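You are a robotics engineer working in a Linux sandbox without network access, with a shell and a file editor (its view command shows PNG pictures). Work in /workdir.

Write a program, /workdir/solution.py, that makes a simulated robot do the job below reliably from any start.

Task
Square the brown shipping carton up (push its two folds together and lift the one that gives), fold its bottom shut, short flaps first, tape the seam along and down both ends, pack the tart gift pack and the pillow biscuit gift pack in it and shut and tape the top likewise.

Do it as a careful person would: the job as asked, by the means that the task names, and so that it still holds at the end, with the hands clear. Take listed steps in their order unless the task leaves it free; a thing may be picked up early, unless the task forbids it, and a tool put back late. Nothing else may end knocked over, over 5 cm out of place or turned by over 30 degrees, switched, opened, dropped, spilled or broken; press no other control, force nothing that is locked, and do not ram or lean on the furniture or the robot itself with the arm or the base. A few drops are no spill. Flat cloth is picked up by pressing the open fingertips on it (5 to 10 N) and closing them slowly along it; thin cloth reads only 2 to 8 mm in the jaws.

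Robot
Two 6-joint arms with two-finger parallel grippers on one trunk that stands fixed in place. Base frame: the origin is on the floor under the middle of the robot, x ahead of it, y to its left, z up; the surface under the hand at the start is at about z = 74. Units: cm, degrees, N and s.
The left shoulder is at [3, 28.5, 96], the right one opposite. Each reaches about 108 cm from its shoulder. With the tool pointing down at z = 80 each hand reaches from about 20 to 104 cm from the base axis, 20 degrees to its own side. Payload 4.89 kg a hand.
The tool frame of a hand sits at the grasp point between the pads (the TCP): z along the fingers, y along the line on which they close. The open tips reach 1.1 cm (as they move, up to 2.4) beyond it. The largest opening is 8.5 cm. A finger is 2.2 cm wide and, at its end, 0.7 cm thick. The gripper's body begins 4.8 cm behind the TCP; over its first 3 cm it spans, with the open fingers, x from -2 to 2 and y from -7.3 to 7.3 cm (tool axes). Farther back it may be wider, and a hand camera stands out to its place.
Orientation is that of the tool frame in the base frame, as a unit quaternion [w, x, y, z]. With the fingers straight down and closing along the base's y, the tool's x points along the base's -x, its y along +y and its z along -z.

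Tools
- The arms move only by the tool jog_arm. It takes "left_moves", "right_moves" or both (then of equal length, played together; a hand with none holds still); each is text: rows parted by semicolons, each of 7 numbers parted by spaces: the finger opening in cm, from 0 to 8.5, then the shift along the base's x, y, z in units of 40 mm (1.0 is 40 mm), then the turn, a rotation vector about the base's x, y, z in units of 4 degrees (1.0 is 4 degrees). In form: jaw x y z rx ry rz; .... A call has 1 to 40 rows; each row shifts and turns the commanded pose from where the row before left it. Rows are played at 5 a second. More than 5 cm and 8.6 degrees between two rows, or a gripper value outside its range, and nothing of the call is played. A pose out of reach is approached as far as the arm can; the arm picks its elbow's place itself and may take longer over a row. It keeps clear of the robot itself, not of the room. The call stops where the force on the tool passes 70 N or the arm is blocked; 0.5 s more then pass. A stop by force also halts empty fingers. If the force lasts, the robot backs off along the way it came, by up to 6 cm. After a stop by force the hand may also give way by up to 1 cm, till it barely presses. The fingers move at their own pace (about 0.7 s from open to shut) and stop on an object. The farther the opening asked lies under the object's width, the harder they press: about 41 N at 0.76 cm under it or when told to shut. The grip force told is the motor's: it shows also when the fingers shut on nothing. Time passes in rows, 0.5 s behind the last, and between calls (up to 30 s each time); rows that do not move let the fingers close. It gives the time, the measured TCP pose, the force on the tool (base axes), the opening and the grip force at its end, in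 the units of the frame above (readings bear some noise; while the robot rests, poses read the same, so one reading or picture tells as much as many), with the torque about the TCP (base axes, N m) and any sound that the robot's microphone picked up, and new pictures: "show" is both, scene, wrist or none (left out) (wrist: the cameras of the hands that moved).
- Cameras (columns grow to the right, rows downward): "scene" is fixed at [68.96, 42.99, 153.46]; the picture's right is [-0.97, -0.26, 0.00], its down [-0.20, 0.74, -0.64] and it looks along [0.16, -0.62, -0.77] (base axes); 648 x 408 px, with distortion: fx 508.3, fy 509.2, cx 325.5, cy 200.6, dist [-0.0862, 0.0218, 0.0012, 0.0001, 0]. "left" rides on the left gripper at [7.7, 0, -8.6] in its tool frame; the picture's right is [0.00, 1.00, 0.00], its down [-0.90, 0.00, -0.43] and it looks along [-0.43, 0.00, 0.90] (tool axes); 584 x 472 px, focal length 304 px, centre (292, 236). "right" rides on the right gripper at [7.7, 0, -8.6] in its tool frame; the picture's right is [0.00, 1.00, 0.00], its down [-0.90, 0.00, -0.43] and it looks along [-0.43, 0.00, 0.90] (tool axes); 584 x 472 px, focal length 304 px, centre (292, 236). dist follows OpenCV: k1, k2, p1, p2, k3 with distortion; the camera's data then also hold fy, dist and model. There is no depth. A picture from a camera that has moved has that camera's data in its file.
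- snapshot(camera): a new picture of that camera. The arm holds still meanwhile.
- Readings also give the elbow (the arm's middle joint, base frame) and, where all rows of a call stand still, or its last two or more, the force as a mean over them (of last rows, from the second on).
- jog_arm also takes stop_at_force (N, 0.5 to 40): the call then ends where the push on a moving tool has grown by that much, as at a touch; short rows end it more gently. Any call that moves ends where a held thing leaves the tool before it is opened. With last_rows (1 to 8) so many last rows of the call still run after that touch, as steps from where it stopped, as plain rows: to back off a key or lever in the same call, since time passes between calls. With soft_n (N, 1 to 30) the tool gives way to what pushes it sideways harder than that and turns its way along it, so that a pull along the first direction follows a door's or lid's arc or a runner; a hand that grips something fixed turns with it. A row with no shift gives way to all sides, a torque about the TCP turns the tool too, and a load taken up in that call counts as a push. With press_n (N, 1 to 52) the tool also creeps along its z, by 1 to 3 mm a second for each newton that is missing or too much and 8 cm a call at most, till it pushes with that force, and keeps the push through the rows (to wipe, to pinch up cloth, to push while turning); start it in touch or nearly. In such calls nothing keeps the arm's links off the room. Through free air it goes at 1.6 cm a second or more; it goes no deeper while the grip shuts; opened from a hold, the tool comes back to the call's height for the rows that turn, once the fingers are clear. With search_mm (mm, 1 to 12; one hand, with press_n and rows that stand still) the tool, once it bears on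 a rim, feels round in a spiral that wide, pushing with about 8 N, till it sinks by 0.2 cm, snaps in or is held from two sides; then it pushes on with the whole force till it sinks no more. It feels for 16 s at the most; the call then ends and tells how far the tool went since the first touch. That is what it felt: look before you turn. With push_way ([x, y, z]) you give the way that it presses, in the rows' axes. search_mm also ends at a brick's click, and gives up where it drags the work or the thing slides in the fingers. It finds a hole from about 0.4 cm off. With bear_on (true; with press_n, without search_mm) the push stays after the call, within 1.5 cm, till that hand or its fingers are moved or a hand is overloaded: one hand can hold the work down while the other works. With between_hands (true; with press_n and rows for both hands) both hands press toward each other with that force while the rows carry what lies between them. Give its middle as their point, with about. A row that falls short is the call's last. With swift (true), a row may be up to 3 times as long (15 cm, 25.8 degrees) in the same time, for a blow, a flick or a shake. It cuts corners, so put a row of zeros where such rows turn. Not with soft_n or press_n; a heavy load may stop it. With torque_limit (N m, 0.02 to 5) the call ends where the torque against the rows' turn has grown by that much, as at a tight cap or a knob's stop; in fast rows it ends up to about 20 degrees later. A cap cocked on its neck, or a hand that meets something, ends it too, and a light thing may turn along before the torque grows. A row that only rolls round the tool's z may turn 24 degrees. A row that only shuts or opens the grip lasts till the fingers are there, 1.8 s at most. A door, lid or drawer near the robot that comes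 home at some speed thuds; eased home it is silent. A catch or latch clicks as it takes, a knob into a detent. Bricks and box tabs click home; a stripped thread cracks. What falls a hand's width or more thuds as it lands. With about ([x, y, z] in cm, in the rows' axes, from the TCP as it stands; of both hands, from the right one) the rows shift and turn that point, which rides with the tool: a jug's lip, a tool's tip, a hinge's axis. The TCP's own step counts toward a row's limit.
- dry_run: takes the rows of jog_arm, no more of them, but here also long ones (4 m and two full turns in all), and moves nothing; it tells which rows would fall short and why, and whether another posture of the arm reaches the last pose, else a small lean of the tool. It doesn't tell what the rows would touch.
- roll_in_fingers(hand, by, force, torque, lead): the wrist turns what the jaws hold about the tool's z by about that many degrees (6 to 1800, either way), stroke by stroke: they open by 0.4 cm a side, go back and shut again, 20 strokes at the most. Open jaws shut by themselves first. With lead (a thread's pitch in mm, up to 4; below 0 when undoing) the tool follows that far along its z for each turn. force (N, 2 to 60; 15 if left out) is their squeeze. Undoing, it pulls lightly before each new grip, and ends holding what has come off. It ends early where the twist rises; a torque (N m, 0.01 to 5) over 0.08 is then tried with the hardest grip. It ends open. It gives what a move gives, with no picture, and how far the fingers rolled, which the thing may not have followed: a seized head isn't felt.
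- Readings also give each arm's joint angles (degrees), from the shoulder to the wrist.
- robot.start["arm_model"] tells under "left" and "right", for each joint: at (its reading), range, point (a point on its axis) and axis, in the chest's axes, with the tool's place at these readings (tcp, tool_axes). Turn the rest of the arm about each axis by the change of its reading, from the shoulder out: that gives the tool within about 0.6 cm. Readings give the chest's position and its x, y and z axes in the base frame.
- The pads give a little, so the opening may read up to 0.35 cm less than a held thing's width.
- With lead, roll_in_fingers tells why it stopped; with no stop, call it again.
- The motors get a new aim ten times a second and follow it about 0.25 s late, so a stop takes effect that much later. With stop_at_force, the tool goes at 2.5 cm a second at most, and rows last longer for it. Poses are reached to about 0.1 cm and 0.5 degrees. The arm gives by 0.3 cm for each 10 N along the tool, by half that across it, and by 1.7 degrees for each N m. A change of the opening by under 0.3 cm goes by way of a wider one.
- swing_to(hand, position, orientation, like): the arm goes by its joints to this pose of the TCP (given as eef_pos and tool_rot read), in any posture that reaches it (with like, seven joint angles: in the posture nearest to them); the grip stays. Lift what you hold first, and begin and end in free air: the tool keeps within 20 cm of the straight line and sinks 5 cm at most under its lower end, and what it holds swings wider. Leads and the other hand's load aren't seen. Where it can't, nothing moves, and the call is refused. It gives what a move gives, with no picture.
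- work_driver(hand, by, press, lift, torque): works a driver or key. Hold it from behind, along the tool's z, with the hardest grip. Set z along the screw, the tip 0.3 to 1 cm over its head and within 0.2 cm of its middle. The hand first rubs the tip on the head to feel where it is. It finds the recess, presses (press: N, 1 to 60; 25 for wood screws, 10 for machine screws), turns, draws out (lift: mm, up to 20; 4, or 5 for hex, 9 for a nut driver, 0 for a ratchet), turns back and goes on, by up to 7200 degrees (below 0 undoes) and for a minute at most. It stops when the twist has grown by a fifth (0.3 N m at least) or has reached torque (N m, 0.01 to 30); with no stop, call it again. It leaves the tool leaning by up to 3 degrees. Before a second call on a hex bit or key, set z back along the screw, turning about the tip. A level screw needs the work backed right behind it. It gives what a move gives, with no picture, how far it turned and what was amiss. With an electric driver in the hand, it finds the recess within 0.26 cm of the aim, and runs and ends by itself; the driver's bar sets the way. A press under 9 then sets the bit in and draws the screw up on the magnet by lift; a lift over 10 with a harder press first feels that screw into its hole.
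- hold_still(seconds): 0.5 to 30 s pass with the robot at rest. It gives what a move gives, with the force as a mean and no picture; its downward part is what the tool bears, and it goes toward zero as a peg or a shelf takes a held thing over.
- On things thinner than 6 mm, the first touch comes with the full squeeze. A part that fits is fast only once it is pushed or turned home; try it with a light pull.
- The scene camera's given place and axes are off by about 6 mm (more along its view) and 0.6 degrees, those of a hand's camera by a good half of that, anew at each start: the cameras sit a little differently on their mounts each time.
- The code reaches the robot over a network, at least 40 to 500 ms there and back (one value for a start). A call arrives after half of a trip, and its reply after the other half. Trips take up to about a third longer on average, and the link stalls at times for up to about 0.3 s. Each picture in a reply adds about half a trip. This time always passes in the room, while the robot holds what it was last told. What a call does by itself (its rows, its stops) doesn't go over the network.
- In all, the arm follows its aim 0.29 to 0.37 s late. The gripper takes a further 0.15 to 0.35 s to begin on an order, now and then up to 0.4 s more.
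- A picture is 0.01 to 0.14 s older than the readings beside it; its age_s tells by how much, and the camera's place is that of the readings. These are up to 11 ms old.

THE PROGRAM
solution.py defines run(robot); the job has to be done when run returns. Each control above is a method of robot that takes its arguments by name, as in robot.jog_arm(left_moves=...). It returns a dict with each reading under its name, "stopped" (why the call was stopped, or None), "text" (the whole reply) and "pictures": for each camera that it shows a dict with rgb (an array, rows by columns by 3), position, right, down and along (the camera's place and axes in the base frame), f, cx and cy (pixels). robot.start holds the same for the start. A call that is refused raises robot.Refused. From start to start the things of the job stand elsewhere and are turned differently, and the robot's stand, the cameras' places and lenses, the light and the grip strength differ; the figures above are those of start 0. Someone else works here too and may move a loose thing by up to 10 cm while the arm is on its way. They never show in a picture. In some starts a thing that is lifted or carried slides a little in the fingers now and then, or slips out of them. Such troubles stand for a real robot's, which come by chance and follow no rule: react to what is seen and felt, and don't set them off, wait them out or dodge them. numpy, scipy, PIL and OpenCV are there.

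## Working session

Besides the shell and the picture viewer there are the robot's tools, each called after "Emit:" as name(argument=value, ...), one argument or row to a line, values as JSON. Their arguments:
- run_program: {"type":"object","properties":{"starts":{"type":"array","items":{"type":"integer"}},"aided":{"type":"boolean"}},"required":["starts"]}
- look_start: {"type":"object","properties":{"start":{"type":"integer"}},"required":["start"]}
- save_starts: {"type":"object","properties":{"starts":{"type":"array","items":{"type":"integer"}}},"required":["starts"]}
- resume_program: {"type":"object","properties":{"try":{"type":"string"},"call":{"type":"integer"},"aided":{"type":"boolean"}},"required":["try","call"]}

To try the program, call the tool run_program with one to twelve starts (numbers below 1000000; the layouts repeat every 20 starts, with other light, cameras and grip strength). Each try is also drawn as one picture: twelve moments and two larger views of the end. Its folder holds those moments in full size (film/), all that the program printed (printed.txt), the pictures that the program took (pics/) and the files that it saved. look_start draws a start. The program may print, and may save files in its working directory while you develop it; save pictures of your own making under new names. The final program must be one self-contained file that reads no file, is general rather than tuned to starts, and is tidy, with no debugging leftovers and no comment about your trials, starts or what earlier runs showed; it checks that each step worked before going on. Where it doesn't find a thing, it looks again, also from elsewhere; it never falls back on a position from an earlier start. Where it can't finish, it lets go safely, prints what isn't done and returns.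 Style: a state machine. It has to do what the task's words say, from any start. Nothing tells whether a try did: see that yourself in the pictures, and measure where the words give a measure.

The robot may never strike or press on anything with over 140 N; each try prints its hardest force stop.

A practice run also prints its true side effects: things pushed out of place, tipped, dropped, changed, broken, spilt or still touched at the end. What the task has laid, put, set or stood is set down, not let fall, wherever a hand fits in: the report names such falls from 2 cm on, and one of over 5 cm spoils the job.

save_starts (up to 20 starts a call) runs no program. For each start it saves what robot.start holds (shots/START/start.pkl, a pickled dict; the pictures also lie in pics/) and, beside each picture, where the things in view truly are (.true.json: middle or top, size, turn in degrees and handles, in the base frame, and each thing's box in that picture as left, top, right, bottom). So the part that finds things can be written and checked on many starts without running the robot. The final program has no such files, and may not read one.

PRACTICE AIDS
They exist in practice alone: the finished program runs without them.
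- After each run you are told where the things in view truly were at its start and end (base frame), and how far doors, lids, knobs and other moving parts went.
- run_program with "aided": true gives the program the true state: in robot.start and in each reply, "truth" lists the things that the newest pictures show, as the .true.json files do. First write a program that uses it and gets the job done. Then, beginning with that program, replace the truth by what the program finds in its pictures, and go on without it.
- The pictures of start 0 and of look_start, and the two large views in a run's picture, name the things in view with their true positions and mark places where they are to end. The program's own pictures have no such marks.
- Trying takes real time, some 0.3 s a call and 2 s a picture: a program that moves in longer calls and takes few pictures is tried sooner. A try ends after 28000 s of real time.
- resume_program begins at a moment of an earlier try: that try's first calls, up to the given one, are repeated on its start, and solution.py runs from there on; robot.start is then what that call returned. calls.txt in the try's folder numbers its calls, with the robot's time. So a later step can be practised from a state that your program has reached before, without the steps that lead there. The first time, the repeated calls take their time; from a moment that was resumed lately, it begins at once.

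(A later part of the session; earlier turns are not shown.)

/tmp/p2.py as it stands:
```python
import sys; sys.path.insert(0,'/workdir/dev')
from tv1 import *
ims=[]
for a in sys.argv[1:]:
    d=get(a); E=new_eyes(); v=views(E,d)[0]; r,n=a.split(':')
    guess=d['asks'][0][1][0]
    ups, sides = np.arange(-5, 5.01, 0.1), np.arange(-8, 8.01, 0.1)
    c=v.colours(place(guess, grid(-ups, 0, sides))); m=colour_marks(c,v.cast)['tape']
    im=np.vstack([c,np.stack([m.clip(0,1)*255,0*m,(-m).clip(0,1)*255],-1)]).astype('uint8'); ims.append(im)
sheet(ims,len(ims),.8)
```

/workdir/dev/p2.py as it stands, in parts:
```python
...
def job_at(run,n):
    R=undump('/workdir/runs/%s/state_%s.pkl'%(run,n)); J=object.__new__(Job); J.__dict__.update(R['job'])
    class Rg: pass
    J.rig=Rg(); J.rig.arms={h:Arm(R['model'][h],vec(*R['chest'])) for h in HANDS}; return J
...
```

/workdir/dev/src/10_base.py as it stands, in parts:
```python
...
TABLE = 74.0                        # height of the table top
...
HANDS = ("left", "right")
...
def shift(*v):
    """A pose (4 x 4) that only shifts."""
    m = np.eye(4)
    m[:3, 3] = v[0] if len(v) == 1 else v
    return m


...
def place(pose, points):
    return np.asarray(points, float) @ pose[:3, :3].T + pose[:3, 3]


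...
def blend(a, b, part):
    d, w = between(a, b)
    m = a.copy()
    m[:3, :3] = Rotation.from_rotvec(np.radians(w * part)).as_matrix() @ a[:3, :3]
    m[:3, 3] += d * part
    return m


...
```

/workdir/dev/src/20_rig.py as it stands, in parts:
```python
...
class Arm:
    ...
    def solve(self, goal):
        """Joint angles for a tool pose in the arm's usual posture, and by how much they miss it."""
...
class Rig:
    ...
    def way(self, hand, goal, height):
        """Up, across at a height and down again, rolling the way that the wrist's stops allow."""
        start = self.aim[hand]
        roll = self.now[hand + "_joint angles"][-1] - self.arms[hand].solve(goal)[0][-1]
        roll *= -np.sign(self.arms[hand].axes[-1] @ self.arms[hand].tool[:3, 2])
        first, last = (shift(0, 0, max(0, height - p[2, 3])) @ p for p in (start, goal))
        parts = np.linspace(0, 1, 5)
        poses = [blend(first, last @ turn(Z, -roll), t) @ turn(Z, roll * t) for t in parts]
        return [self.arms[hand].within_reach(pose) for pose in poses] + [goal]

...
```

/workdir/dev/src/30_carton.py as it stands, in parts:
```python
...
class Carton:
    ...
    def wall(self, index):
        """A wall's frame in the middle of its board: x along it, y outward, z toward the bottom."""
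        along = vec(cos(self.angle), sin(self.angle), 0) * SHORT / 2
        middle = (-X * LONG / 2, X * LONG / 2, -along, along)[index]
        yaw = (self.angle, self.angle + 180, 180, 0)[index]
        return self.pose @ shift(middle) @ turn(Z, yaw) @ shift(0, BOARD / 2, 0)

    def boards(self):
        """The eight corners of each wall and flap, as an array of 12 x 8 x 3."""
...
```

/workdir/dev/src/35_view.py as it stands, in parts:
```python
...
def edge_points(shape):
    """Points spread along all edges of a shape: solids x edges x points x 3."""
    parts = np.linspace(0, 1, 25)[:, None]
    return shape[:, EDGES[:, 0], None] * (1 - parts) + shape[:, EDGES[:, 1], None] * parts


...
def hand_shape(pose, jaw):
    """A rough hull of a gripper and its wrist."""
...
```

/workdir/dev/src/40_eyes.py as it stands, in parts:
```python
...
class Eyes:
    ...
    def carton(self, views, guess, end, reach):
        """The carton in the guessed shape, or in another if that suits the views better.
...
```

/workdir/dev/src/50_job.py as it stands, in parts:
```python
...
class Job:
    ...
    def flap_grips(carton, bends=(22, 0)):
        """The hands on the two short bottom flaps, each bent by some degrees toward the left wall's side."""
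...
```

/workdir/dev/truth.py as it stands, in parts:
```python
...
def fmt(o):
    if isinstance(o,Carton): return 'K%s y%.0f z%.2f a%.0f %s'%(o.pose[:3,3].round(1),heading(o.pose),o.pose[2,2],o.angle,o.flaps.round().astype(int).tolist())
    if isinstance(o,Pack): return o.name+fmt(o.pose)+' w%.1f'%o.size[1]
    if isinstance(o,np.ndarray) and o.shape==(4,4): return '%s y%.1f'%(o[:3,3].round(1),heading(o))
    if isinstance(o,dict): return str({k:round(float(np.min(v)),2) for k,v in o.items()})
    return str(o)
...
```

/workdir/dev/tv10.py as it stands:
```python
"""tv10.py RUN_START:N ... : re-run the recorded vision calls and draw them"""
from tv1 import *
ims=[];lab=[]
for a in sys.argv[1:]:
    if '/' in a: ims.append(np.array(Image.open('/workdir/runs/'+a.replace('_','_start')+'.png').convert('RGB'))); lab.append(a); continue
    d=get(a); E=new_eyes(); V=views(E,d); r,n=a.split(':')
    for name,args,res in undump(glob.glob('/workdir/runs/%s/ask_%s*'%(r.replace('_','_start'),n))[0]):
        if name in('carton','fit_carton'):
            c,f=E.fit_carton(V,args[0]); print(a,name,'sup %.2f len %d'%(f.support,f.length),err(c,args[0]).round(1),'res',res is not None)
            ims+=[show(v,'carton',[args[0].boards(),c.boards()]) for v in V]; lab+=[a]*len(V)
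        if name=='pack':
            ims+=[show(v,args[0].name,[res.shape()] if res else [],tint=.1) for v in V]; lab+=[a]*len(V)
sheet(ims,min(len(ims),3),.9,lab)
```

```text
truly, at the end (base frame, cm): brown shipping carton middle [63.7, -14.0, 79.2], turned 156.0 degrees; brown shipping carton left top flap middle [72.6, -10.1, 83.9], turned to 89.9 degrees (shut 90.0, open 0.0); brown shipping carton left wall middle [75.9, -11.6, 79.2], turned to 89.2 degrees (shut 90.0, open 0.0); brown shipping carton right top flap middle [60.5, -4.7, 83.9], turned to 89.9 degrees (shut 90.0, open 0.0); brown shipping carton front top flap middle [65.2, -10.7, 84.3], turned to 90.3 degrees (shut 90.0, open 0.0); brown shipping carton back top flap middle [68.0, -4.1, 84.3], turned to 90.3 degrees (shut 90.0, open 0.0); brown shipping carton right wall middle [57.3, -3.2, 79.2], turned to 89.2 degrees (shut 90.0, open 0.0); brown shipping carton back wall middle [69.4, -0.8, 79.2], turned to 90.8 degrees (shut 90.0, open 0.0); blue tape gun middle [69.6, -40.0, 76.9], turned -8.0 degrees; carton leaflet middle [106.3, -12.5, 87.3], turned -89.0 degrees
truly, parts that move: brown shipping carton back bottom flap turns from 90 (shut) to 0 (open) degrees: 0 at the start, -0.1 to 90.3 on the way, 90 at the end; brown shipping carton back wall turns from 90 (shut) to 0 (open) degrees: 178 at the start, 45 to 178 on the way, 90.8 at the end; brown shipping carton left wall turns from 90 (shut) to 0 (open) degrees: 2 at the start, 2 to 135 on the way, 89.2 at the end; brown shipping carton back top flap turns from 90 (shut) to 0 (open) degrees: 0 at the start, -53.4 to 90.3 on the way, 90.3 at the end; brown shipping carton left top flap turns from 90 (shut) to 0 (open) degrees: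 0 at the start, 0 to 136.9 on the way, 89.9 at the end; brown shipping carton front bottom flap turns from 90 (shut) to 0 (open) degrees: 0 at the start, 0 to 90.3 on the way, 90 at the end; brown shipping carton left bottom flap turns from 90 (shut) to 0 (open) degrees: 0 at the start, -27.6 to 142.4 on the way, 89.7 at the end; brown shipping carton front top flap turns from 90 (shut) to 0 (open) degrees: 0 at the start, -53.8 to 90.3 on the way, 90.3 at the end
  !127  heard: snap
?207 fit_carton K[65.9 -7.7 79.2] y173 z-1.00 a88 [[90, 90, 90, 90], [0, 0, 3, -27]] sup [0.97] err [ 0.1  0.1 -0. ] 0.2 a0 f30 0s
  !284  heard: snap
The carton is packed and taped shut.

start 96: the program ran to its end; ended at 942 s after 306 calls; force stops 0; side effects: none; picture: runs/045_start96/film.png
truly, at the start (base frame, cm): brown shipping carton middle [74.9, -10.6, 74.2], turned -96.0 degrees; tart gift pack middle [69.6, 9.6, 75.9], turned 93.0 degrees; brown shipping carton inside top [70.4, -10.1, 81.3], turned -96.0 degrees; pillow biscuit gift pack middle [92.8, 10.7, 75.9], turned 161.0 degrees; brown shipping carton back bottom flap middle [64.8, -23.6, 75.1], turned to 0.0 degrees (shut 90.0, open 0.0); brown shipping carton back wall middle [73.4, -24.5, 75.1], turned to 178.0 degrees (shut 90.0, open 0.0); brown shipping carton back top flap middle [82.0, -25.4, 75.1], turned to 0.0 degrees (shut 90.0, open 0.0); blue tape gun middle [79.3, -44.5, 76.9], turned 2.0 degrees; brown shipping carton front bottom flap middle [66.3, -9.7, 74.2], turned to 0.0 degrees (shut 90.0, open 0.0); brown shipping carton left bottom flap middle [67.0, -6.7, 74.8], turned to 0.0 degrees (shut 90.0, open 0.0); brown shipping carton left wall middle [75.2, -7.6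, 74.8], turned to 2.0 degrees (shut 90.0, open 0.0); brown shipping carton front top flap middle [83.4, -11.5, 74.2], turned to 0.0 degrees (shut 90.0, open 0.0); brown shipping carton left top flap middle [83.4, -8.4, 74.8], turned to 0.0 degrees (shut 90.0, open 0.0)
truly, at the end (base frame, cm): brown shipping carton middle [69.5, -17.3, 79.2], turned 147.0 degrees; brown shipping carton left top flap middle [78.9, -14.8, 83.9], turned to 90.0 degrees (shut 90.0, open 0.0); brown shipping carton left wall middle [81.9, -16.7, 79.2], turned to 89.4 degrees (shut 90.0, open 0.0); brown shipping carton right top flap middle [67.7, -7.7, 83.9], turned to 90.0 degrees (shut 90.0, open 0.0); brown shipping carton front top flap middle [71.4, -14.3, 84.3], turned to 90.2 degrees (shut 90.0, open 0.0); brown shipping carton back top flap middle [75.2, -8.2, 84.3], turned to 90.3 degrees (shut 90.0, open 0.0); brown shipping carton right wall middle [64.7, -5.8, 79.2], turned to 89.4 degrees (shut 90.0, open 0.0); blue tape gun middle [79.5, -45.1, 76.9], turned -8.0 degrees; brown shipping carton back wall middle [77.1, -5.1, 79.2], turned to 90.6 degrees (shut 90.0, open 0.0); carton leaflet middle [115.0, -25.0, 87.3], turned -99.0 degrees
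truly, parts that move: brown shipping carton back bottom flap turns from 90 (shut) to 0 (open) degrees: 0 at the start, 0 to 90.3 on the way, 90 at the end; brown shipping carton back wall turns from 90 (shut) to 0 (open) degrees: 178 at the start, 45 to 178 on the way, 90.6 at the end; brown shipping carton back top flap turns from 90 (shut) to 0 (open) degrees: 0 at the start, -54.5 to 90.3 on the way, 90.3 at the end; brown shipping carton front bottom flap turns from 90 (shut) to 0 (open) degrees: 0 at the start, 0 to 90.3 on the way, 90 at the end; brown shipping carton left bottom flap turns from 90 (shut) to 0 (open) degrees: 0 at the start, -25.7 to 140.9 on the way, 89.7 at the end; brown shipping carton left wall turns from 90 (shut) to 0 (open) degrees: 2 at the start, 2 to 135 on the way, 89.4 at the end; brown shipping carton front top flap turns from 90 (shut) to 0 (open) degrees: 0 at the start, -55 to 90.3 on the way, 90.2 at the end; brown shipping carton left top flap turns from 90 (shut) to 0 (open) degrees: 0 at the start, 0 to 136.1 on the way, 90 at the end
  !131  heard: snap
?191 fit_carton K[ 69.2 -12.7  79.2] y174 z-1.00 a88 [[90, 90, 90, 90], [0, 0, 4, -27]] sup [0.78] err [ 0.1  0.1 -0. ] 0.1 a0 f32 0s
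  !290  heard: snap
The carton is packed and taped shut.

start 97: the program ran to its end; ended at 846 s after 326 calls; force stops 1, the hardest at 70 N; side effects: none; picture: runs/045_start97/film.png
truly, at the start (base frame, cm): brown shipping carton middle [74.7, -17.0, 74.2], turned -77.0 degrees; tart gift pack middle [67.9, 3.3, 75.9], turned -22.0 degrees; brown shipping carton inside top [70.3, -18.0, 81.3], turned -77.0 degrees; pillow biscuit gift pack middle [86.9, 3.2, 75.9], turned 105.0 degrees; brown shipping carton back bottom flap middle [69.5, -32.6, 75.1], turned to 0.0 degrees (shut 90.0, open 0.0); brown shipping carton front bottom flap middle [66.3, -19.0, 74.2], turned to 0.0 degrees (shut 90.0, open 0.0); brown shipping carton left bottom flap middle [65.9, -16.0, 74.8], turned to 0.0 degrees (shut 90.0, open 0.0); blue tape gun middle [74.4, -49.5, 76.9], turned 2.0 degrees; brown shipping carton back wall middle [77.9, -30.6, 75.1], turned to 178.0 degrees (shut 90.0, open 0.0); brown shipping carton left wall middle [74.0, -14.1, 74.8], turned to 2.0 degrees (shut 90.0, open 0.0)
truly, at the end (base frame, cm): brown shipping carton middle [64.2, -22.8, 79.2], turned 150.0 degrees; brown shipping carton left top flap middle [73.5, -19.8, 83.9], turned to 90.0 degrees (shut 90.0, open 0.0); brown shipping carton left wall middle [76.6, -21.5, 79.2], turned to 89.3 degrees (shut 90.0, open 0.0); brown shipping carton front top flap middle [66.0, -19.7, 84.3], turned to 90.3 degrees (shut 90.0, open 0.0); brown shipping carton right top flap middle [62.0, -13.2, 83.9], turned to 90.0 degrees (shut 90.0, open 0.0); brown shipping carton back top flap middle [69.5, -13.3, 84.3], turned to 90.3 degrees (shut 90.0, open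 0.0); brown shipping carton right wall middle [58.9, -11.4, 79.2], turned to 89.3 degrees (shut 90.0, open 0.0); blue tape gun middle [74.3, -50.1, 76.9], turned -8.0 degrees; brown shipping carton back wall middle [71.3, -10.2, 79.2], turned to 90.7 degrees (shut 90.0, open 0.0); carton leaflet middle [113.0, -13.7, 87.3], turned -85.0 degrees
truly, parts that move: brown shipping carton back bottom flap turns from 90 (shut) to 0 (open) degrees: 0 at the start, -4 to 90.3 on the way, 90 at the end; brown shipping carton front bottom flap turns from 90 (shut) to 0 (open) degrees: 0 at the start, -1.5 to 90.3 on the way, 90 at the end; brown shipping carton left bottom flap turns from 90 (shut) to 0 (open) degrees: 0 at the start, -29.6 to 143 on the way, 89.7 at the end; brown shipping carton back wall turns from 90 (shut) to 0 (open) degrees: 178 at the start, 45 to 178 on the way, 90.7 at the end; brown shipping carton left wall turns from 90 (shut) to 0 (open) degrees: 2 at the start, 2 to 135 on the way, 89.3 at the end; brown shipping carton left top flap turns from 90 (shut) to 0 (open) degrees: 0 at the start, -0.1 to 136.1 on the way, 90 at the end; brown shipping carton front top flap turns from 90 (shut) to 0 (open) degrees: 0 at the start, -54.3 to 90.3 on the way, 90.3 at the end; brown shipping carton back top flap turns from 90 (shut) to 0 (open) degrees: 0 at the start, -53 to 90.3 on the way, 90.3 at the end
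?37 fit_carton K[ 72.5 -21.8  78.5] y-96 z0.00 a36 [[0, 0, 0, 0], [0, 0, 0, 0]] sup [0.54] err [0.8 0.5 0.5] 0.2 a5 f-2 1s
@37 stand: the carton is no longer where it was seen
  !42  right hand out of reach, approached as far as the arm can: row 3 (row 3: the arm would meet the robot's body; short by 0.5 cm and 0.0 degrees)
  !50 stopped in row 1 (right hand): the force on the tool passed its limit at 70 N (the readings are from after the 
@52 stand: a short flap is not in the fingers
  !155  heard: snap
  !310  heard: snap
The carton is packed and taped shut.

start 98: the program ran to its end; ended at 926 s after 338 calls; force stops 0; side effects: none; picture: runs/045_start98/film.png
truly, at the start (base frame, cm): brown shipping carton middle [72.3, -9.5, 74.2], turned -92.0 degrees; tart gift pack middle [61.7, 8.8, 75.9], turned -37.0 degrees; brown shipping carton inside top [67.8, -9.3, 81.3], turned -92.0 degrees; pillow biscuit gift pack middle [86.9, 8.5, 75.9], turned 117.0 degrees; brown shipping carton back bottom flap middle [63.3, -23.2, 75.1], turned to 0.0 degrees (shut 90.0, open 0.0); brown shipping carton back wall middle [71.9, -23.4, 75.1], turned to 178.0 degrees (shut 90.0, open 0.0); brown shipping carton front bottom flap middle [63.7, -9.2, 74.2], turned to 0.0 degrees (shut 90.0, open 0.0); brown shipping carton left bottom flap middle [64.1, -6.2, 74.8], turned to 0.0 degrees (shut 90.0, open 0.0); blue tape gun middle [69.3, -44.5, 76.9], turned 2.0 degrees; brown shipping carton back top flap middle [80.5, -23.7, 75.1], turned to 0.0 degrees (shut 90.0, open 0.0); brown shipping carton left wall middle [72.4, -6.5, 74.8], turned to 2.0 degrees (shut 90.0, open 0.0); brown shipping carton front top flap middle [80.9, -9.7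, 74.2], turned to 0.0 degrees (shut 90.0, open 0.0); brown shipping carton left top flap middle [80.6, -6.7, 74.8], turned to 0.0 degrees (shut 90.0, open 0.0)
truly, at the end (base frame, cm): brown shipping carton middle [63.9, -17.6, 79.2], turned 154.0 degrees; brown shipping carton left top flap middle [72.9, -14.0, 83.9], turned to 90.0 degrees (shut 90.0, open 0.0); brown shipping carton left wall middle [76.2, -15.5, 79.2], turned to 89.4 degrees (shut 90.0, open 0.0); brown shipping carton right top flap middle [61.0, -8.2, 83.9], turned to 90.0 degrees (shut 90.0, open 0.0); brown shipping carton front top flap middle [65.5, -14.4, 84.3], turned to 90.3 degrees (shut 90.0, open 0.0); carton leaflet middle [100.3, -22.6, 87.3], turned -95.0 degrees; brown shipping carton back top flap middle [68.5, -7.8, 84.3], turned to 90.3 degrees (shut 90.0, open 0.0); brown shipping carton right wall middle [57.8, -6.7, 79.2], turned to 89.4 degrees (shut 90.0, open 0.0); brown shipping carton back wall middle [70.0, -4.6, 79.2], turned to 90.6 degrees (shut 90.0, open 0.0); blue tape gun middle [69.8, -45.1, 76.9], turned -8.0 degrees
truly, parts that move: brown shipping carton back bottom flap turns from 90 (shut) to 0 (open) degrees: 0 at the start, -0.1 to 90.3 on the way, 90 at the end; brown shipping carton back wall turns from 90 (shut) to 0 (open) degrees: 178 at the start, 45 to 178 on the way, 90.6 at the end; brown shipping carton front bottom flap turns from 90 (shut) to 0 (open) degrees: 0 at the start, 0 to 90.3 on the way, 90 at the end; brown shipping carton left bottom flap turns from 90 (shut) to 0 (open) degrees: 0 at the start, -29.6 to 142.7 on the way, 89.8 at the end; brown shipping carton back top flap turns from 90 (shut) to 0 (open) degrees: 0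 at the start, -53.3 to 90.3 on the way, 90.3 at the end; brown shipping carton left wall turns from 90 (shut) to 0 (open) degrees: 2 at the start, 2 to 135 on the way, 89.4 at the end; brown shipping carton front top flap turns from 90 (shut) to 0 (open) degrees: 0 at the start, -56.7 to 90.3 on the way, 90.3 at the end; brown shipping carton left top flap turns from 90 (shut) to 0 (open) degrees: 0 at the start, 0 to 135.1 on the way, 90 at the end
  !128  heard: snap
  !206 stopped in row 16 (left hand): the held thing left the tool; the commanded pose is now the measured one heard: thud
@206 put pack: the pillow pack has left the fingers
@212 check pack: the pillow pack does not show in the carton
  !258  left hand out of reach, approached as far as the arm can: row 1 (row 1: the arm can't take that pose from this posture; short by 0.0 cm and 3.0 degrees)
  !307 stopped in row 3 (left hand): the held thing left the tool; the commanded pose is now the measured one 
  !322  heard: snap
The carton is packed and taped shut.

start 99: the program ran to its end; ended at 803 s after 298 calls; force stops 0; side effects: none; picture: runs/045_start99/film.png
truly, at the start (base frame, cm): tart gift pack middle [73.0, 10.5, 75.9], turned 12.0 degrees; brown shipping carton inside top [72.0, -8.2, 81.3], turned -91.0 degrees; pillow biscuit gift pack middle [91.5, 10.1, 75.9], turned 178.0 degrees; brown shipping carton back bottom flap middle [67.5, -22.1, 75.1], turned to 0.0 degrees (shut 90.0, open 0.0); brown shipping carton right bottom flap middle [67.8, -25.2, 74.4], turned to -0.0 degrees (shut 90.0, open 0.0); brown shipping carton front bottom flap middle [67.8, -8.2, 74.2], turned to 0.0 degrees (shut 90.0, open 0.0); brown shipping carton left bottom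 flap middle [68.3, -5.1, 74.8], turned to 0.0 degrees (shut 90.0, open 0.0); brown shipping carton back wall middle [76.1, -22.3, 75.1], turned to 178.0 degrees (shut 90.0, open 0.0); brown shipping carton right wall middle [76.0, -25.4, 74.4], turned to 2.0 degrees (shut 90.0, open 0.0); brown shipping carton left wall middle [76.5, -5.3, 74.8], turned to 2.0 degrees (shut 90.0, open 0.0); brown shipping carton back top flap middle [84.7, -22.5, 75.1], turned to 0.0 degrees (shut 90.0, open 0.0); blue tape gun middle [74.3, -44.5, 76.9], turned 2.0 degrees; brown shipping carton front top flap middle [85.1, -8.5, 74.2], turned to 0.0 degrees (shut 90.0, open 0.0); brown shipping carton left top flap middle [84.7, -5.5, 74.8], turned to 0.0 degrees (shut 90.0, open 0.0)
truly, at the end (base frame, cm): brown shipping carton middle [64.5, -18.4, 79.2], turned 152.0 degrees; brown shipping carton left top flap middle [73.7, -15.2, 83.9], turned to 90.0 degrees (shut 90.0, open 0.0); brown shipping carton left wall middle [76.9, -16.8, 79.2], turned to 89.4 degrees (shut 90.0, open 0.0); brown shipping carton right top flap middle [62.1, -8.9, 83.9], turned to 90.0 degrees (shut 90.0, open 0.0); brown shipping carton front top flap middle [66.2, -15.3, 84.3], turned to 90.3 degrees (shut 90.0, open 0.0); brown shipping carton back top flap middle [69.5, -8.8, 84.3], turned to 90.3 degrees (shut 90.0, open 0.0); brown shipping carton right wall middle [58.9, -7.2, 79.2], turned to 89.4 degrees (shut 90.0, open 0.0); blue tape gun middle [74.5, -44.9, 76.9], turned -7.0 degrees; brown shipping carton back wall middle [71.2, -5.7, 79.2], turned to 90.6 degrees (shut 90.0, open 0.0); carton leaflet middle [111.5, -10.5, 87.3], turned -94.0 degrees
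truly, parts that move: brown shipping carton back bottom flap turns from 90 (shut) to 0 (open) degrees: 0 at the start, 0 to 90.3 on the way, 90 at the end; brown shipping carton right bottom flap turns from 90 (shut) to 0 (open) degrees: -0 at the start, -2.8 to 140.7 on the way, 89.7 at the end; brown shipping carton front bottom flap turns from 90 (shut) to 0 (open) degrees: 0 at the start, 0 to 90.3 on the way, 90 at the end; brown shipping carton left bottom flap turns from 90 (shut) to 0 (open) degrees: 0 at the start, -26.8 to 142 on the way, 89.7 at the end; brown shipping carton back wall turns from 90 (shut) to 0 (open) degrees: 178 at the start, 45 to 178 on the way, 90.6 at the end; brown shipping carton right wall turns from 90 (shut) to 0 (open) degrees: 2 at the start, 2 to 135 on the way, 89.4 at the end; brown shipping carton left wall turns from 90 (shut) to 0 (open) degrees: 2 at the start, 2 to 135 on the way, 89.4 at the end; brown shipping carton back top flap turns from 90 (shut) to 0 (open) degrees: 0 at the start, -52 to 90.3 on the way, 90.3 at the end
  !125  heard: snap
  !283  heard: snap
The carton is packed and taped shut.

start 100: the program ran to its end; ended at 893 s after 314 calls; force stops 0; side effects: none; picture: runs/045_start100/film.png
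truly, at the start (base frame, cm): brown shipping carton middle [89.2, -16.5, 74.2], turned -124.0 degrees; tart gift pack middle [71.5, 0.3, 75.9], turned 172.0 degrees; brown shipping carton inside top [85.5, -14.0, 81.3], turned -124.0 degrees; pillow biscuit gift pack middle [93.7, 0.8, 75.9], turned -11.0 degrees; blue tape gun middle [79.3, -49.5, 76.9], turned 2.0 degrees; brown shipping carton right wall middle [79.7, -30.6, 74.4], turned to 2.0 degrees (shut 90.0, open 0.0); brown shipping carton right bottom flap middle [72.9, -26.0, 74.4], turned to -0.0 degrees (shut 90.0, open 0.0); brown shipping carton back wall middle [81.4, -28.1, 75.1], turned to 178.0 degrees (shut 90.0, open 0.0); brown shipping carton back bottom flap middle [74.2, -23.3, 75.1], turned to 0.0 degrees (shut 90.0, open 0.0); brown shipping carton right top flap middle [86.6, -35.2, 74.4], turned to -0.0 degrees (shut 90.0, open 0.0); brown shipping carton back top flap middle [88.6, -32.9, 75.1], turned to 0.0 degrees (shut 90.0, open 0.0)
truly, at the end (base frame, cm): brown shipping carton middle [68.5, -22.3, 79.2], turned 145.0 degrees; brown shipping carton left top flap middle [78.0, -20.2, 83.9], turned to 89.8 degrees (shut 90.0, open 0.0); brown shipping carton left wall middle [80.9, -22.2, 79.2], turned to 89.1 degrees (shut 90.0, open 0.0); brown shipping carton right top flap middle [67.1, -12.6, 83.9], turned to 89.8 degrees (shut 90.0, open 0.0); brown shipping carton front top flap middle [70.6, -19.4, 84.3], turned to 90.1 degrees (shut 90.0, open 0.0); brown shipping carton back top flap middle [74.5, -13.3, 84.3], turned to 90.2 degrees (shut 90.0, open 0.0); brown shipping carton right wall middle [64.2, -10.5, 79.2], turned to 89.1 degrees (shut 90.0, open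 0.0); blue tape gun middle [79.5, -49.8, 76.9], turned -8.0 degrees; brown shipping carton back wall middle [76.6, -10.4, 79.2], turned to 90.9 degrees (shut 90.0, open 0.0); carton leaflet middle [115.2, -21.5, 87.3], turned -98.0 degrees
truly, parts that move: brown shipping carton right wall turns from 90 (shut) to 0 (open) degrees: 2 at the start, 2 to 135 on the way, 89.1 at the end; brown shipping carton right bottom flap turns from 90 (shut) to 0 (open) degrees: -0 at the start, -2.1 to 140.2 on the way, 89.7 at the end; brown shipping carton back wall turns from 90 (shut) to 0 (open) degrees: 178 at the start, 45 to 178 on the way, 90.9 at the end; brown shipping carton back bottom flap turns from 90 (shut) to 0 (open) degrees: 0 at the start, 0 to 90.3 on the way, 90 at the end; brown shipping carton right top flap turns from 90 (shut) to 0 (open) degrees: -0 at the start, -0 to 134.9 on the way, 89.8 at the end; brown shipping carton back top flap turns from 90 (shut) to 0 (open) degrees: 0 at the start, -53 to 90.2 on the way, 90.2 at the end; brown shipping carton left bottom flap turns from 90 (shut) to 0 (open) degrees: 0 at the start, -27.7 to 142.3 on the way, 89.7 at the end; brown shipping carton front bottom flap turns from 90 (shut) to 0 (open) degrees: 0 at the start, 0 to 90.3 on the way, 90 at the end
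  !128  heard: snap
?188 fit_carton K[ 68.7 -17.9  79.2] y173 z-1.00 a88 [[90, 90, 90, 90], [0, 0, 3, -27]] sup [0.8] err [ 0.1 -0.2 -0. ] 0.2 a0 f31 1s
  !299  heard: snap
The carton is packed and taped shut.
```

```bash
cd /workdir; sed -n 1,40p runs/045_start97/log.txt | cut -c1-190; awk '$1>=22 && $1<=70' runs/045_start97/forces.txt | sed 's/  */ /g' | cut -c1-170; echo; awk '$1>=22 && $1<=54' runs/045_start99/forces.txt | sed 's/  */ /g' | cut -c1-170
```

```text
== survey @0 t0
#3 table [ 57.8 -68.7  74. ] y-0.3 sup [0.86]  0s
#3 leaflet [103.4 -14.4  74. ] y4.3 sup [0.93]  0s
#3 gun [ 88.4 -54.5  76.9] y1.2 sup [0.82]  4s
#3 carton K[ 76.4 -24.2  74.6] y-77 z0.00 a2 [[0, 0, 0, 0], [0, 0, 0, 0]] sup [0.12 0.97]  3s
#3 pack tart[68.1  3.6 75.9] y-22.0 w5.6 sup [0.92 0.69] err [0.2 0.3 0. ] 2s
#3 pack pillow[87.2  3.2 75.9] y-75.2 w5.6 sup [0.82 0.72] err [0.3 0.  0. ] 2s
== look @3 t4
#6 carton K[ 76.6 -23.8  74.6] y-77 z0.00 a2 [[0, 0, 0, 0], [0, 0, 0, 0]] sup [0.95] err [ 0.3 -0.  -0.1] 0.3 a-0 f0 1s
== lay out @6 t19
#9 fit_carton K[ 76.2 -23.7  74.6] y-77 z0.00 a2 [[0, 0, 0, 0], [0, 0, 0, 0]] sup [1.] err [-0.1  0.1 -0.1] 0.5 a0 f0 1s
== look @14 t38
#17 carton K[ 64.7 -24.7  74.6] y-90 z0.00 a2 [[0, 0, 0, 0], [0, 0, 0, 0]] sup [0.98] err [ 0.3  0.  -0.1] 0.4 a-0 f-0 1s
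== open @17 t42
#21 fit_carton K[ 64.5 -24.8  74.6] y-90 z0.00 a2 [[0, 0, 0, 0], [0, 0, 0, 0]] sup [0.89] err [ 0.1 -0.1 -0. ] 0.1 a-0 f-0 1s
== look @31 t79
#34 carton K[ 71.  -21.9  79.3] y-91 z0.00 a44 [[0, 0, 0, 0], [0, 0, 0, 0]] sup [0.93] err [ 0.4  0.2 -0. ] 0.2 a-0 f-0 1s
== stand @34 t83
?37 fit_carton K[ 72.5 -21.8  78.5] y-96 z0.00 a36 [[0, 0, 0, 0], [0, 0, 0, 0]] sup [0.54] err [0.8 0.5 0.5] 0.2 a5 f-2 1s
#37  t=89 L p[ 57.2 -13.6  83.9] F[ 0.1 -0.2  0.1] T[ 0.01 -0.01  0.02] w4.57 R p[ 56.1 -32.8  79.8] F[-0.5 -1.1  0.3] T[ 0.02 -0.02  0.01] w4.64
stand: the carton is no longer where it was seen
== recover @38 t89
  !42  right hand out of reach, approached as far as the arm can: row 3 (row 3: the arm would meet the robot's body; short by 0.5 cm and 0.0 degrees)
== look @42 t100
#45 carton K[ 72.  -22.1  77.9] y-96 z0.00 a31 [[0, 0, 0, 0], [0, 0, 0, 0]] sup [0.92] err [ 0.4  0.2 -0. ] 0.4 a-0 f-2 1s
== stand @45 t104
#48 fit_carton K[ 72.1 -22.2  78. ] y-96 z0.00 a31 [[0, 0, 0, 0], [0, 0, 0, 0]] sup [0.81] err [0.4 0.  0. ] 0.2 a0 f-2 1s
  !50 stopped in row 1 (right hand): the force on the tool passed its limit at 70 N (the readings are from after the 
#52  t=118 L p[ 63.2 -10.7  80.6] F[2.8 0.4 2.7] T[-0.08 -0.29  0.31] w0.34 R p[ 59.8 -29.5  77.1] F[0.1 0.  2.2] T[-0.02 -0.24  0.01] w3.98
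stand: a short flap is not in the fingers
== recover @53 t118
== look @57 t129
#60 carton K[ 72.  -22.2  78.6] y-99 z0.00 a37 [[0, 0, 0, 0], [0, 0, 0, 0]] sup [0.94] err [ 0.4  0.2 -0.1] 0.2 a-0 f5 1s
== stand @60 t133
#63 fit_carton K[ 71.9 -22.4  78.6] y-100 z0.00 a38 [[0, 0, 0, 0], [0, 0, 0, 0]] sup [0.88] err [ 0.3  0.1 -0. ] 0.2 a0 f5 1s
== look @79 t184
#82 carton K[ 67.  -16.9  86.2] y-29 z1.00 a91 [[0, 0, 0, 0], [0, 0, 0, 0]] sup [0.81] err [0.3 0.2 0.1] 0.0 a0 f-9 1s
== fold short @82 t189
#85 fit_carton K[ 66.7 -16.9  86.2] y-30 z1.00 a91 [[0, 0, 0, 0], [0, 0, 0, 0]] sup [0.95] err [-0.1  0.1  0.1] 0.8 a1 f-9 1s
== look @90 t228
22 L[64.8 -5.5 77.8] F[ 0. -0.9 0.4] w4.99 R[ 64.7 -44.7 77.9] F[-0.2 0.2 -0.2] w4.99 
23 L[64.8 -5.4 76.2] F[-0.8 -0.7 0.4] w4.99 R[ 64.6 -44.6 76.5] F[-0.5 -0.2 -0.3] w4.99 
24 L[64.9 -6.5 76.2] F[0.1 0.5 0.2] w4.99 R[ 64.6 -44.6 76.5] F[-1.2 0.1 -0.7] w4.99 
25 L[65. -6.4 76.2] F[-1. 1.1 0.2] w4.99 R[ 64.8 -43.1 76.6] F[-0.8 -1.1 0.3] w4.99 touch
26 L[64.8 -6.1 76.2] F[-0.4 15.9 0.6] w4.99 R[ 64.6 -42.6 78.2] F[ 0.4 -16.6 1.2] w4.99 
27 L[64.8 -6.1 76.2] F[-0.5 11.1 -0.3] w4.99 R[ 64.7 -41.7 81.7] F[ -0.1 -10.7 2.6] w4.99 
28 L[71.1 -5.8 76.2] F[-1.1 7.3 -1.7] w4.99 R[ 70.9 -38.6 85.8] F[-0.3 -7.7 4.8] w5.06 
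29 L[71.1 -5.2 76.5] F[-0.2 1. -1.2] w4.99 R[ 71. -28.7 90. ] F[-0.5 -1.5 9.3] w5.06 
30 L[71.2 -5.9 76.3] F[-1. 6.8 -1.1] w4.99 R[ 71. -38.5 86. ] F[-1.6 -6.5 6.5] w5.06 
31 L[71.1 -4.6 77.2] F[ 0. -0.3 0.3] w5.59 R[ 70.9 -41. 85.7] F[0.2 0.2 0.2] w5.61 
32 L[ 64.9 -2.3 106.8] F[-0.1 -0.3 0.8] w8.52 R[ 57.2 -35. 108.2] F[ 0. 0.2 -0.3] w8.54 
35 L[ 57.2 -13.6 83.9] F[ 0.1 -0.2 0.1] w4.57 R[ 56.1 -32.8 79.8] F[-0.5 -1.1 0.3] w4.64 
39 L[ 57.2 -13.6 83.9] F[-0.1 -0. -0.1] w5.42 R[ 56.1 -32.8 79.8] F[0. 0.2 0. ] w4.64 
40 L[ 57.2 -13.6 83.9] F[-0.1 0.1 0. ] w5.42 R[ 56.1 -32.8 79.8] F[-0. -0.2 -0.1] w5.43 
41 L[ 52.8 -15. 91.8] F[ 0.5 -0.2 0.1] w5.42 R[ 56.2 -32.8 79.8] F[ 0.6 -0.5 0.8] w5.43 
42 L[ 52.8 -15. 91.8] F[-0.5 0.1 0.4] w5.42 R[ 54. -34. 80.9] F[ 0.1 0.6 -0.5] w5.43 
43 L[ 64.9 -1.9 106.9] F[-0.2 -0.8 -0.4] w8.49 R[ 57.1 -34.2 108.5] F[ 1. -0.4 0.9] w8.51 
46 L[ 59.2 -13.5 82.1] F[-0.5 -0.1 0.1] w4.59 R[ 55.9 -31.2 78.3] F[-0.1 -0.1 -0.1] w4.63 
49 L[ 63.1 -11.7 79. ] F[ 0. 0.4 -0.4] w4.59 R[ 59.6 -29.5 77.2] F[-27.7 -11.4 18.4] w4.84 
50 L[ 63.2 -11.7 78.9] F[-0.1 -0. -0.1] w4.59 R[ 59.8 -29.4 77.1] F[-27.1 -12.7 16.4] w2.11 stopped in row 1 (right hand): the force on the tool passed 
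51 L[ 63.1 -10.7 80.4] F[ 0.1 -0.2 -0.2] w4.59 R[ 59.8 -29.4 77.2] F[0.2 0.3 3.1] w4.00 
52 L[ 63.2 -10.7 80.6] F[2.1 0. 2.2] w0.34 R[ 59.8 -29.5 77.1] F[-0.2 -0.4 2.8] w3.98 
54 L[ 63.2 -10.7 80.6] F[0. 0.1 0.1] w3.99 R[ 59.8 -29.4 77.2] F[ 0.4 -0.9 3.4] w3.99 
55 L[ 63.1 -10.7 80.6] F[-0. -0.1 0.1] w3.99 R[ 59.7 -29.4 77.3] F[1. 1.8 8.3] w4.75 
56 L[ 58.6 -12.6 87.9] F[-1.2 -0.5 -0.2] w3.99 R[ 59.7 -29.4 77.3] F[0.6 2.5 8.7] w4.75 
57 L[ 58.6 -12.6 87.9] F[0. 0.1 1.1] w3.99 R[ 54.5 -31.9 83.1] F[-0.3 -0.6 1.2] w4.78 
58 L[ 66. -2.1 105.5] F[ 0.4 -0.2 0.9] w8.52 R[ 58.4 -34.4 107. ] F[ 0. -0.2 0.5] w8.47 
61 L[ 59.5 -12.2 83. ] F[-0.5 -0.2 0.1] w4.65 R[ 55.5 -30.7 78.8] F[-0.3 0.2 0. ] w4.61 
64 L[ 63.7 -11.2 79.5] F[-0.6 -0.1 0.1] w4.65 R[ 60.2 -28.9 77.3] F[-1.1 -3.1 6.6] w4.65 
65 L[ 63.6 -11.2 79.4] F[-0. -0. -0.] w4.65 R[ 60.2 -28.8 77.2] F[-0.2 -0.4 0.6] w0.38 
66 L[ 63.8 -10. 80.9] F[ 0.4 0.5 -0.6] w4.65 R[ 60.2 -28.8 77.2] F[ 0.2 -0.5 0.5] w0.38 
67 L[63.9 -9.8 80.9] F[0.3 2.1 0.1] w0.36 R[ 60.2 -29. 77.2] F[-0.3 -1.9 1.4] w0.38 
68 L[62. -5.5 84.3] F[ 1.4 0.5 -1.9] w0.36 R[ 61.6 -28. 81.3] F[-1.4 -1.5 0.2] w0.38 
69 L[62. -5.7 82.2] F[ 0.9 -4.2 -3.6] w0.36 R[ 61.4 -29.4 82.1] F[-1. 4.2 2.7] w0.38 
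70 L[62. -5.7 82.2] F[ 1. -4.1 -3.7] w0.36 R[ 61.4 -29.4 82.1] F[-1.1 4.3 2.8] w0.38 

22 L[64.7 -0.4 77.7] F[-0.2 0.1 0.2] w4.99 R[ 64.5 -39.6 78. ] F[-1. -0.2 -0.4] w5.01 
23 L[64.7 -0.4 76.2] F[0. 0.9 1.2] w4.99 R[ 64.5 -39.6 76.5] F[-0.5 -0.3 0. ] w5.01 
24 L[64.7 -1.5 76.2] F[ 0.6 -1.1 0.2] w4.99 R[ 64.5 -39.6 76.5] F[ 0.3 0. -0.1] w5.01 
25 L[64.7 -1.3 76.2] F[-0.1 0.9 0. ] w4.99 R[ 64.6 -38.1 76.5] F[ 0.3 -1.4 1.1] w5.01 touch
26 L[64.8 -1. 76.2] F[-0.1 17.4 1.9] w5.05 R[ 64.7 -37.5 78.2] F[ 0. -18.6 1.4] w5.01 
27 L[64.7 -1. 76.2] F[ 0.4 12.9 1.1] w5.05 R[ 64.6 -36.6 81.7] F[ -0.2 -11.3 2.7] w5.01 
28 L[71. -1.2 76.2] F[ 1.2 7.4 -0.8] w5.05 R[ 71. -33.9 85.9] F[-1.8 -6.7 5.9] w5.01 
29 L[71. -0.6 76.5] F[ 0. 1.6 -1.2] w4.99 R[ 71. -24. 90.1] F[ 0.2 -1.8 6.6] w5.01 
30 L[71. -1.3 76.2] F[-0.6 6.7 -0.3] w5.04 R[ 71.1 -34. 86. ] F[-1.3 -6.3 6.7] w5.08 
31 L[71.1 -0. 77.2] F[ 0.2 -0.1 0.2] w5.63 R[ 71. -36.2 85.6] F[0.3 0.4 0.3] w5.68 
32 L[ 65. 2.2 106.7] F[0.1 1.1 0.5] w8.52 R[ 57.3 -30.1 108.3] F[-0.5 0.5 -0.4] w8.55 
35 L[57.2 -9. 83.8] F[0.9 0.9 0.6] w4.64 R[ 56.2 -28.3 80. ] F[0.7 0.2 1.2] w4.65 
38 L[61.1 -7.5 80.3] F[ 0.2 -1.5 0.1] w4.64 R[ 60.7 -25.8 77.7] F[ 0.3 -0.1 0. ] w4.65 
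39 L[61.1 -7.5 80.3] F[-0. -0.2 -0. ] w4.64 R[ 60.7 -25.9 77.8] F[-0. 0. -0.] w0.37 
40 L[61.1 -6.3 81.6] F[ 0.5 -1.7 -0.7] w4.64 R[ 60.7 -25.9 77.8] F[ 0.5 1.1 -0.4] w0.37 
41 L[61.2 -6.1 81.6] F[-0.2 2.3 0. ] w0.34 R[ 60.7 -26. 77.8] F[ 0.2 -1.8 1.6] w0.37 
42 L[61.1 -0.9 84.3] F[ 0.2 0.5 -2. ] w0.34 R[ 60.6 -23.4 81.4] F[ 0.1 0.4 -0.2] w0.37 
43 L[61. -1. 82.2] F[ 0.7 -4.9 -3.7] w0.34 R[ 60.6 -24.7 82.1] F[-0.8 4.6 2.7] w0.37 
44 L[61. -1. 82.2] F[ 0.9 -4.9 -3.5] w0.34 R[ 60.6 -24.7 82.1] F[-0.8 4.9 2.7] w0.37 
45 L[61.1 -0.8 84.4] F[ 0.6 -0.2 -0.7] w0.34 R[ 60.6 -23.4 81.4] F[-1.1 0.5 0.6] w0.37 
46 L[55. -5.5 96.9] F[-4.5 3.1 -1.8] w0.34 R[ 71.9 -18.3 97.3] F[ 4.4 -2.7 1.6] w0.37 
47 L[55. -5.5 96. ] F[-3.2 1.8 0.8] w0.34 R[ 72. -18.2 96.4] F[ 2.9 -2.3 4.5] w0.37 
48 L[56.2 -6.2 96.6] F[-2.3 0.9 3.3] w0.34 R[ 72.9 -18.9 96.7] F[ 3.6 -1.7 1.6] w0.37 
49 L[56.3 -6.3 96.6] F[-0.5 -0.1 3.1] w0.34 R[ 72.9 -18.9 96.7] F[ 0.3 -0.1 0.1] w4.02 
50 L[56.3 -6.3 96.6] F[0.2 0.1 2.9] w0.34 R[ 73.6 -27.8 108.6] F[ 0. 0.1 -0.7] w4.02 
51 L[58.2 -7.3 96.8] F[ 0.9 -0.3 4.9] w0.34 R[ 73.6 -27.8 108.6] F[-0.6 -0.1 -0.3] w4.02 
52 L[58.2 -7.3 96.8] F[ 0.1 -0. 0.1] w4.00 R[ 73.6 -27.8 108.6] F[-0.1 -0.2 -0.2] w4.02 
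53 L[ 61.2 -3. 102.8] F[-0.1 0.2 0.2] w4.00 R[ 73.6 -27.8 108.5] F[ 0.6 0. -0.3] w4.02 
54 L[ 60.1 7.3 113.6] F[-0.4 -0.8 0.6] w8.53 R[ 52.4 -25. 115.3] F[0.5 0. 0.5] w8.55 
```

```bash
cd /workdir/dev && export OMP_NUM_THREADS=1; ls ../runs/045_start97/ | grep -E "trouble|see_0[3-5]"; python3 tv10.py 045_97:034 045_97:037 045_97/trouble37 045_97/trouble52
```

```text
see_034.pkl
see_037.pkl
see_045.pkl
see_048.pkl
trouble38.pkl
trouble38.png
trouble53.pkl
trouble53.png
045_97:034 carton sup 0.93 len 2388 [-0.   0.5 -0.  -0.2 -0.6  0.   0.   0.   0.   0.   0.   0.   0. ] res True
045_97:037 fit_carton sup 0.53 len 2455 [ 1.5  0.1 -0.8 -5.3 -8.4  0.   0.   0.   0.   0.   0.   0.   0. ] res TrueTraceback (most recent call last):
  File "/workdir/dev/tv10.py", line 5, in <module>
    if '/' in a: ims.append(np.array(Image.open('/workdir/runs/'+a.replace('_','_start')+'.png').convert('RGB'))); lab.append(a); continue
                                     ~~~~~~~~~~^^^^^^^^^^^^^^^^^^^^^^^^^^^^^^^^^^^^^^^^^^^^^^^^^
    fp = builtins.open(filename, "rb")
FileNotFoundError: [Errno 2] No such file or directory: '/workdir/runs/045_start97/trouble37.png'
```

View /workdir/v/m.png

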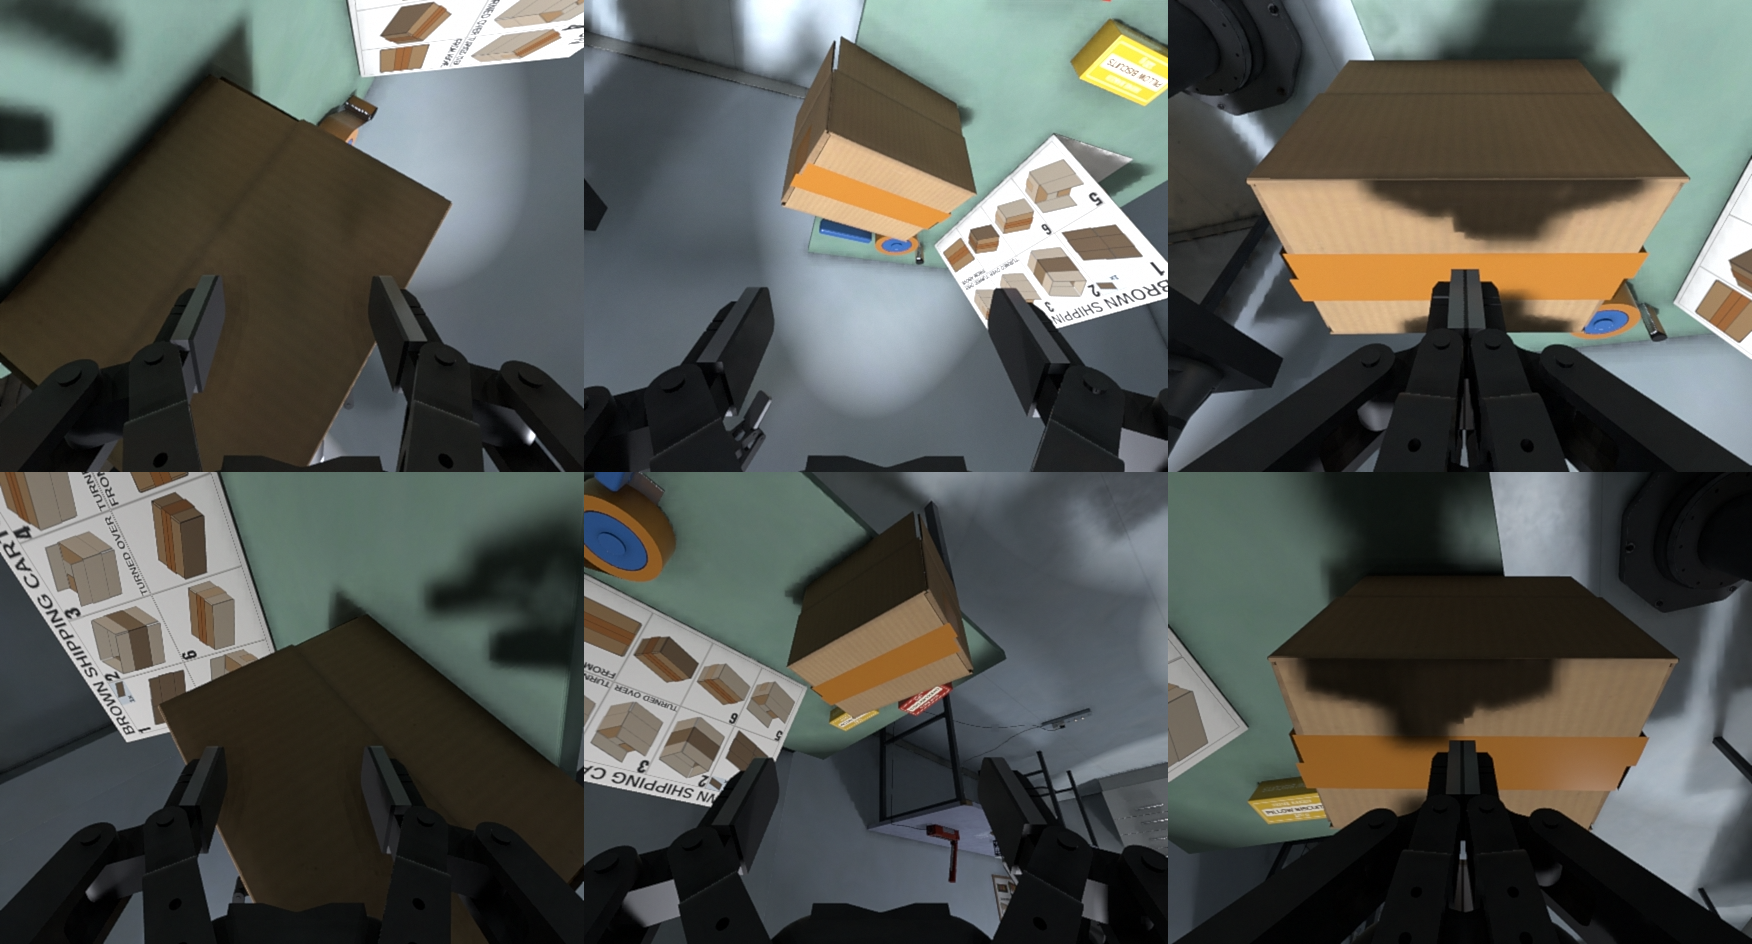

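```bash
cd /workdir/dev && export OMP_NUM_THREADS=1; cat p2.py | head -30; cat > q1.py <<'E'
from p2 import *
import sys
def chk(run,n):
    j=job_at(run,n); rig=j.rig; carton=j.carton
    grips=j.flap_grips(carton)
    astride={"left": shift(-1.8 * carton.wall(0)[:3, 1]) @ grips["left"], "right": grips["right"]}
    pts=edge_points(carton.boards()).reshape(-1,3)
    print(run,fmt(carton),{h:rig.now[h+'_joint angles'] for h in HANDS})
    for h in HANDS:
        w=[rig.aim[h]]+rig.way(h,astride[h]@shift(0,0,-5.5),TABLE+22)
        o=[]
        for a,b in zip(w,w[1:]):
            for t in (0.25,.5,.75,1):
                p=blend(a,b,t); hp=np.vstack([edge_points(hand_shape(p,6))[:,:,::3].reshape(-1,3),place(p,[[9.7,0,-8.3],[9.7,0,-11.5]])])
                o.append(np.linalg.norm(hp[:,None]-pts[::3],axis=2).min())
        print(h,np.round(o,1)); print(rig.arms[h].solve(w[-1])[0].round(0))
chk('045_start97',34); chk('045_start99',34)
E
python3 q1.py; python3 tv10.py 045_97:034 045_97:037 045_97/trouble38 045_97/trouble53; sed -n 33,38p ../runs/045_start97/calls.txt; sed -n 33,38p ../runs/045_start99/calls.txt
```

```text
from tv1 import *
import re
def job_at(run,n):
    R=undump('/workdir/runs/%s/state_%s.pkl'%(run,n)); J=object.__new__(Job); J.__dict__.update(R['job'])
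    class Rg: pass
    J.rig=Rg(); J.rig.arms={h:Arm(R['model'][h],vec(*R['chest'])) for h in HANDS}; return J
if __name__=='__main__':
  for run in sorted(glob.glob('/workdir/runs/04[23]_start*')):
    run=run.split('/')[-1]; seen=set()
    for n in re.findall(r'== take pack @(\d+)',open('/workdir/runs/%s/log.txt'%run).read()):
        J=job_at(run,n); name,pack=next(iter(J.packs.items()))
        if name in seen: continue
        seen.add(name)
        def grip(flip,yaw,tilt,ln=12): return pack.pose @ shift(0, 0, pack.size[2] / 2 - PACK_GRIP) @ turn(Z, flip + yaw) @ turn(X, tilt) @ lean(-X, ln, X)
        cost=lambda c: abs(c[1])+abs(c[2])+J.awkwardness('left',grip(*c),pack)
        b=min(itertools.product((0,180),(0,-12,12),(0,-10,10,-20,20)),key=cost)
        if cost(b)>0:
            print(run,name,pack.pose[:2,3].round(),round(heading(pack.pose)),b,round(cost(b)),end=' | ')
            for c in ((0,0,0),(180,0,0),(b[0],0,0,20),(b[0],0,0,30),b):
                g=grip(*c); print(c,'sp%.0f gap%.1f'%(J.rig.arms['left'].spare(shift(0,0,7)@g),np.linalg.norm(place(g,HAND_POINTS)[:,None]-J.leaflet,axis=2).min()),end=' ')
            print()
045_97:034 carton sup 0.93 len 2388 [-0.   0.5 -0.  -0.2 -0.6  0.   0.   0.   0.   0.   0.   0.   0. ] res True
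045_97:037 fit_carton sup 0.53 len 2455 [ 1.5  0.1 -0.8 -5.3 -8.4  0.   0.   0.   0.   0.   0.   0.   0. ] res True
33 82.8 s snapshot
34 83.1 s snapshot
35 89.2 s jog_arm
36 89.3 s snapshot
37 89.6 s snapshot
38 90.6 s snapshot
33 83.2 s snapshot
34 83.5 s snapshot
35 89.9 s jog_arm
36 90.0 s snapshot
37 90.3 s snapshot
38 92.6 s jog_armTraceback (most recent call last):
  File "/workdir/dev/q1.py", line 17, in <module>
    chk('045_start97',34); chk('045_start99',34)
    ~~~^^^^^^^^^^^^^^^^^^
  File "/workdir/dev/q1.py", line 8, in chk
    print(run,fmt(carton),{h:rig.now[h+'_joint angles'] for h in HANDS})
                             ^^^^^^^
AttributeError: 'Rg' object has no attribute 'now'
```

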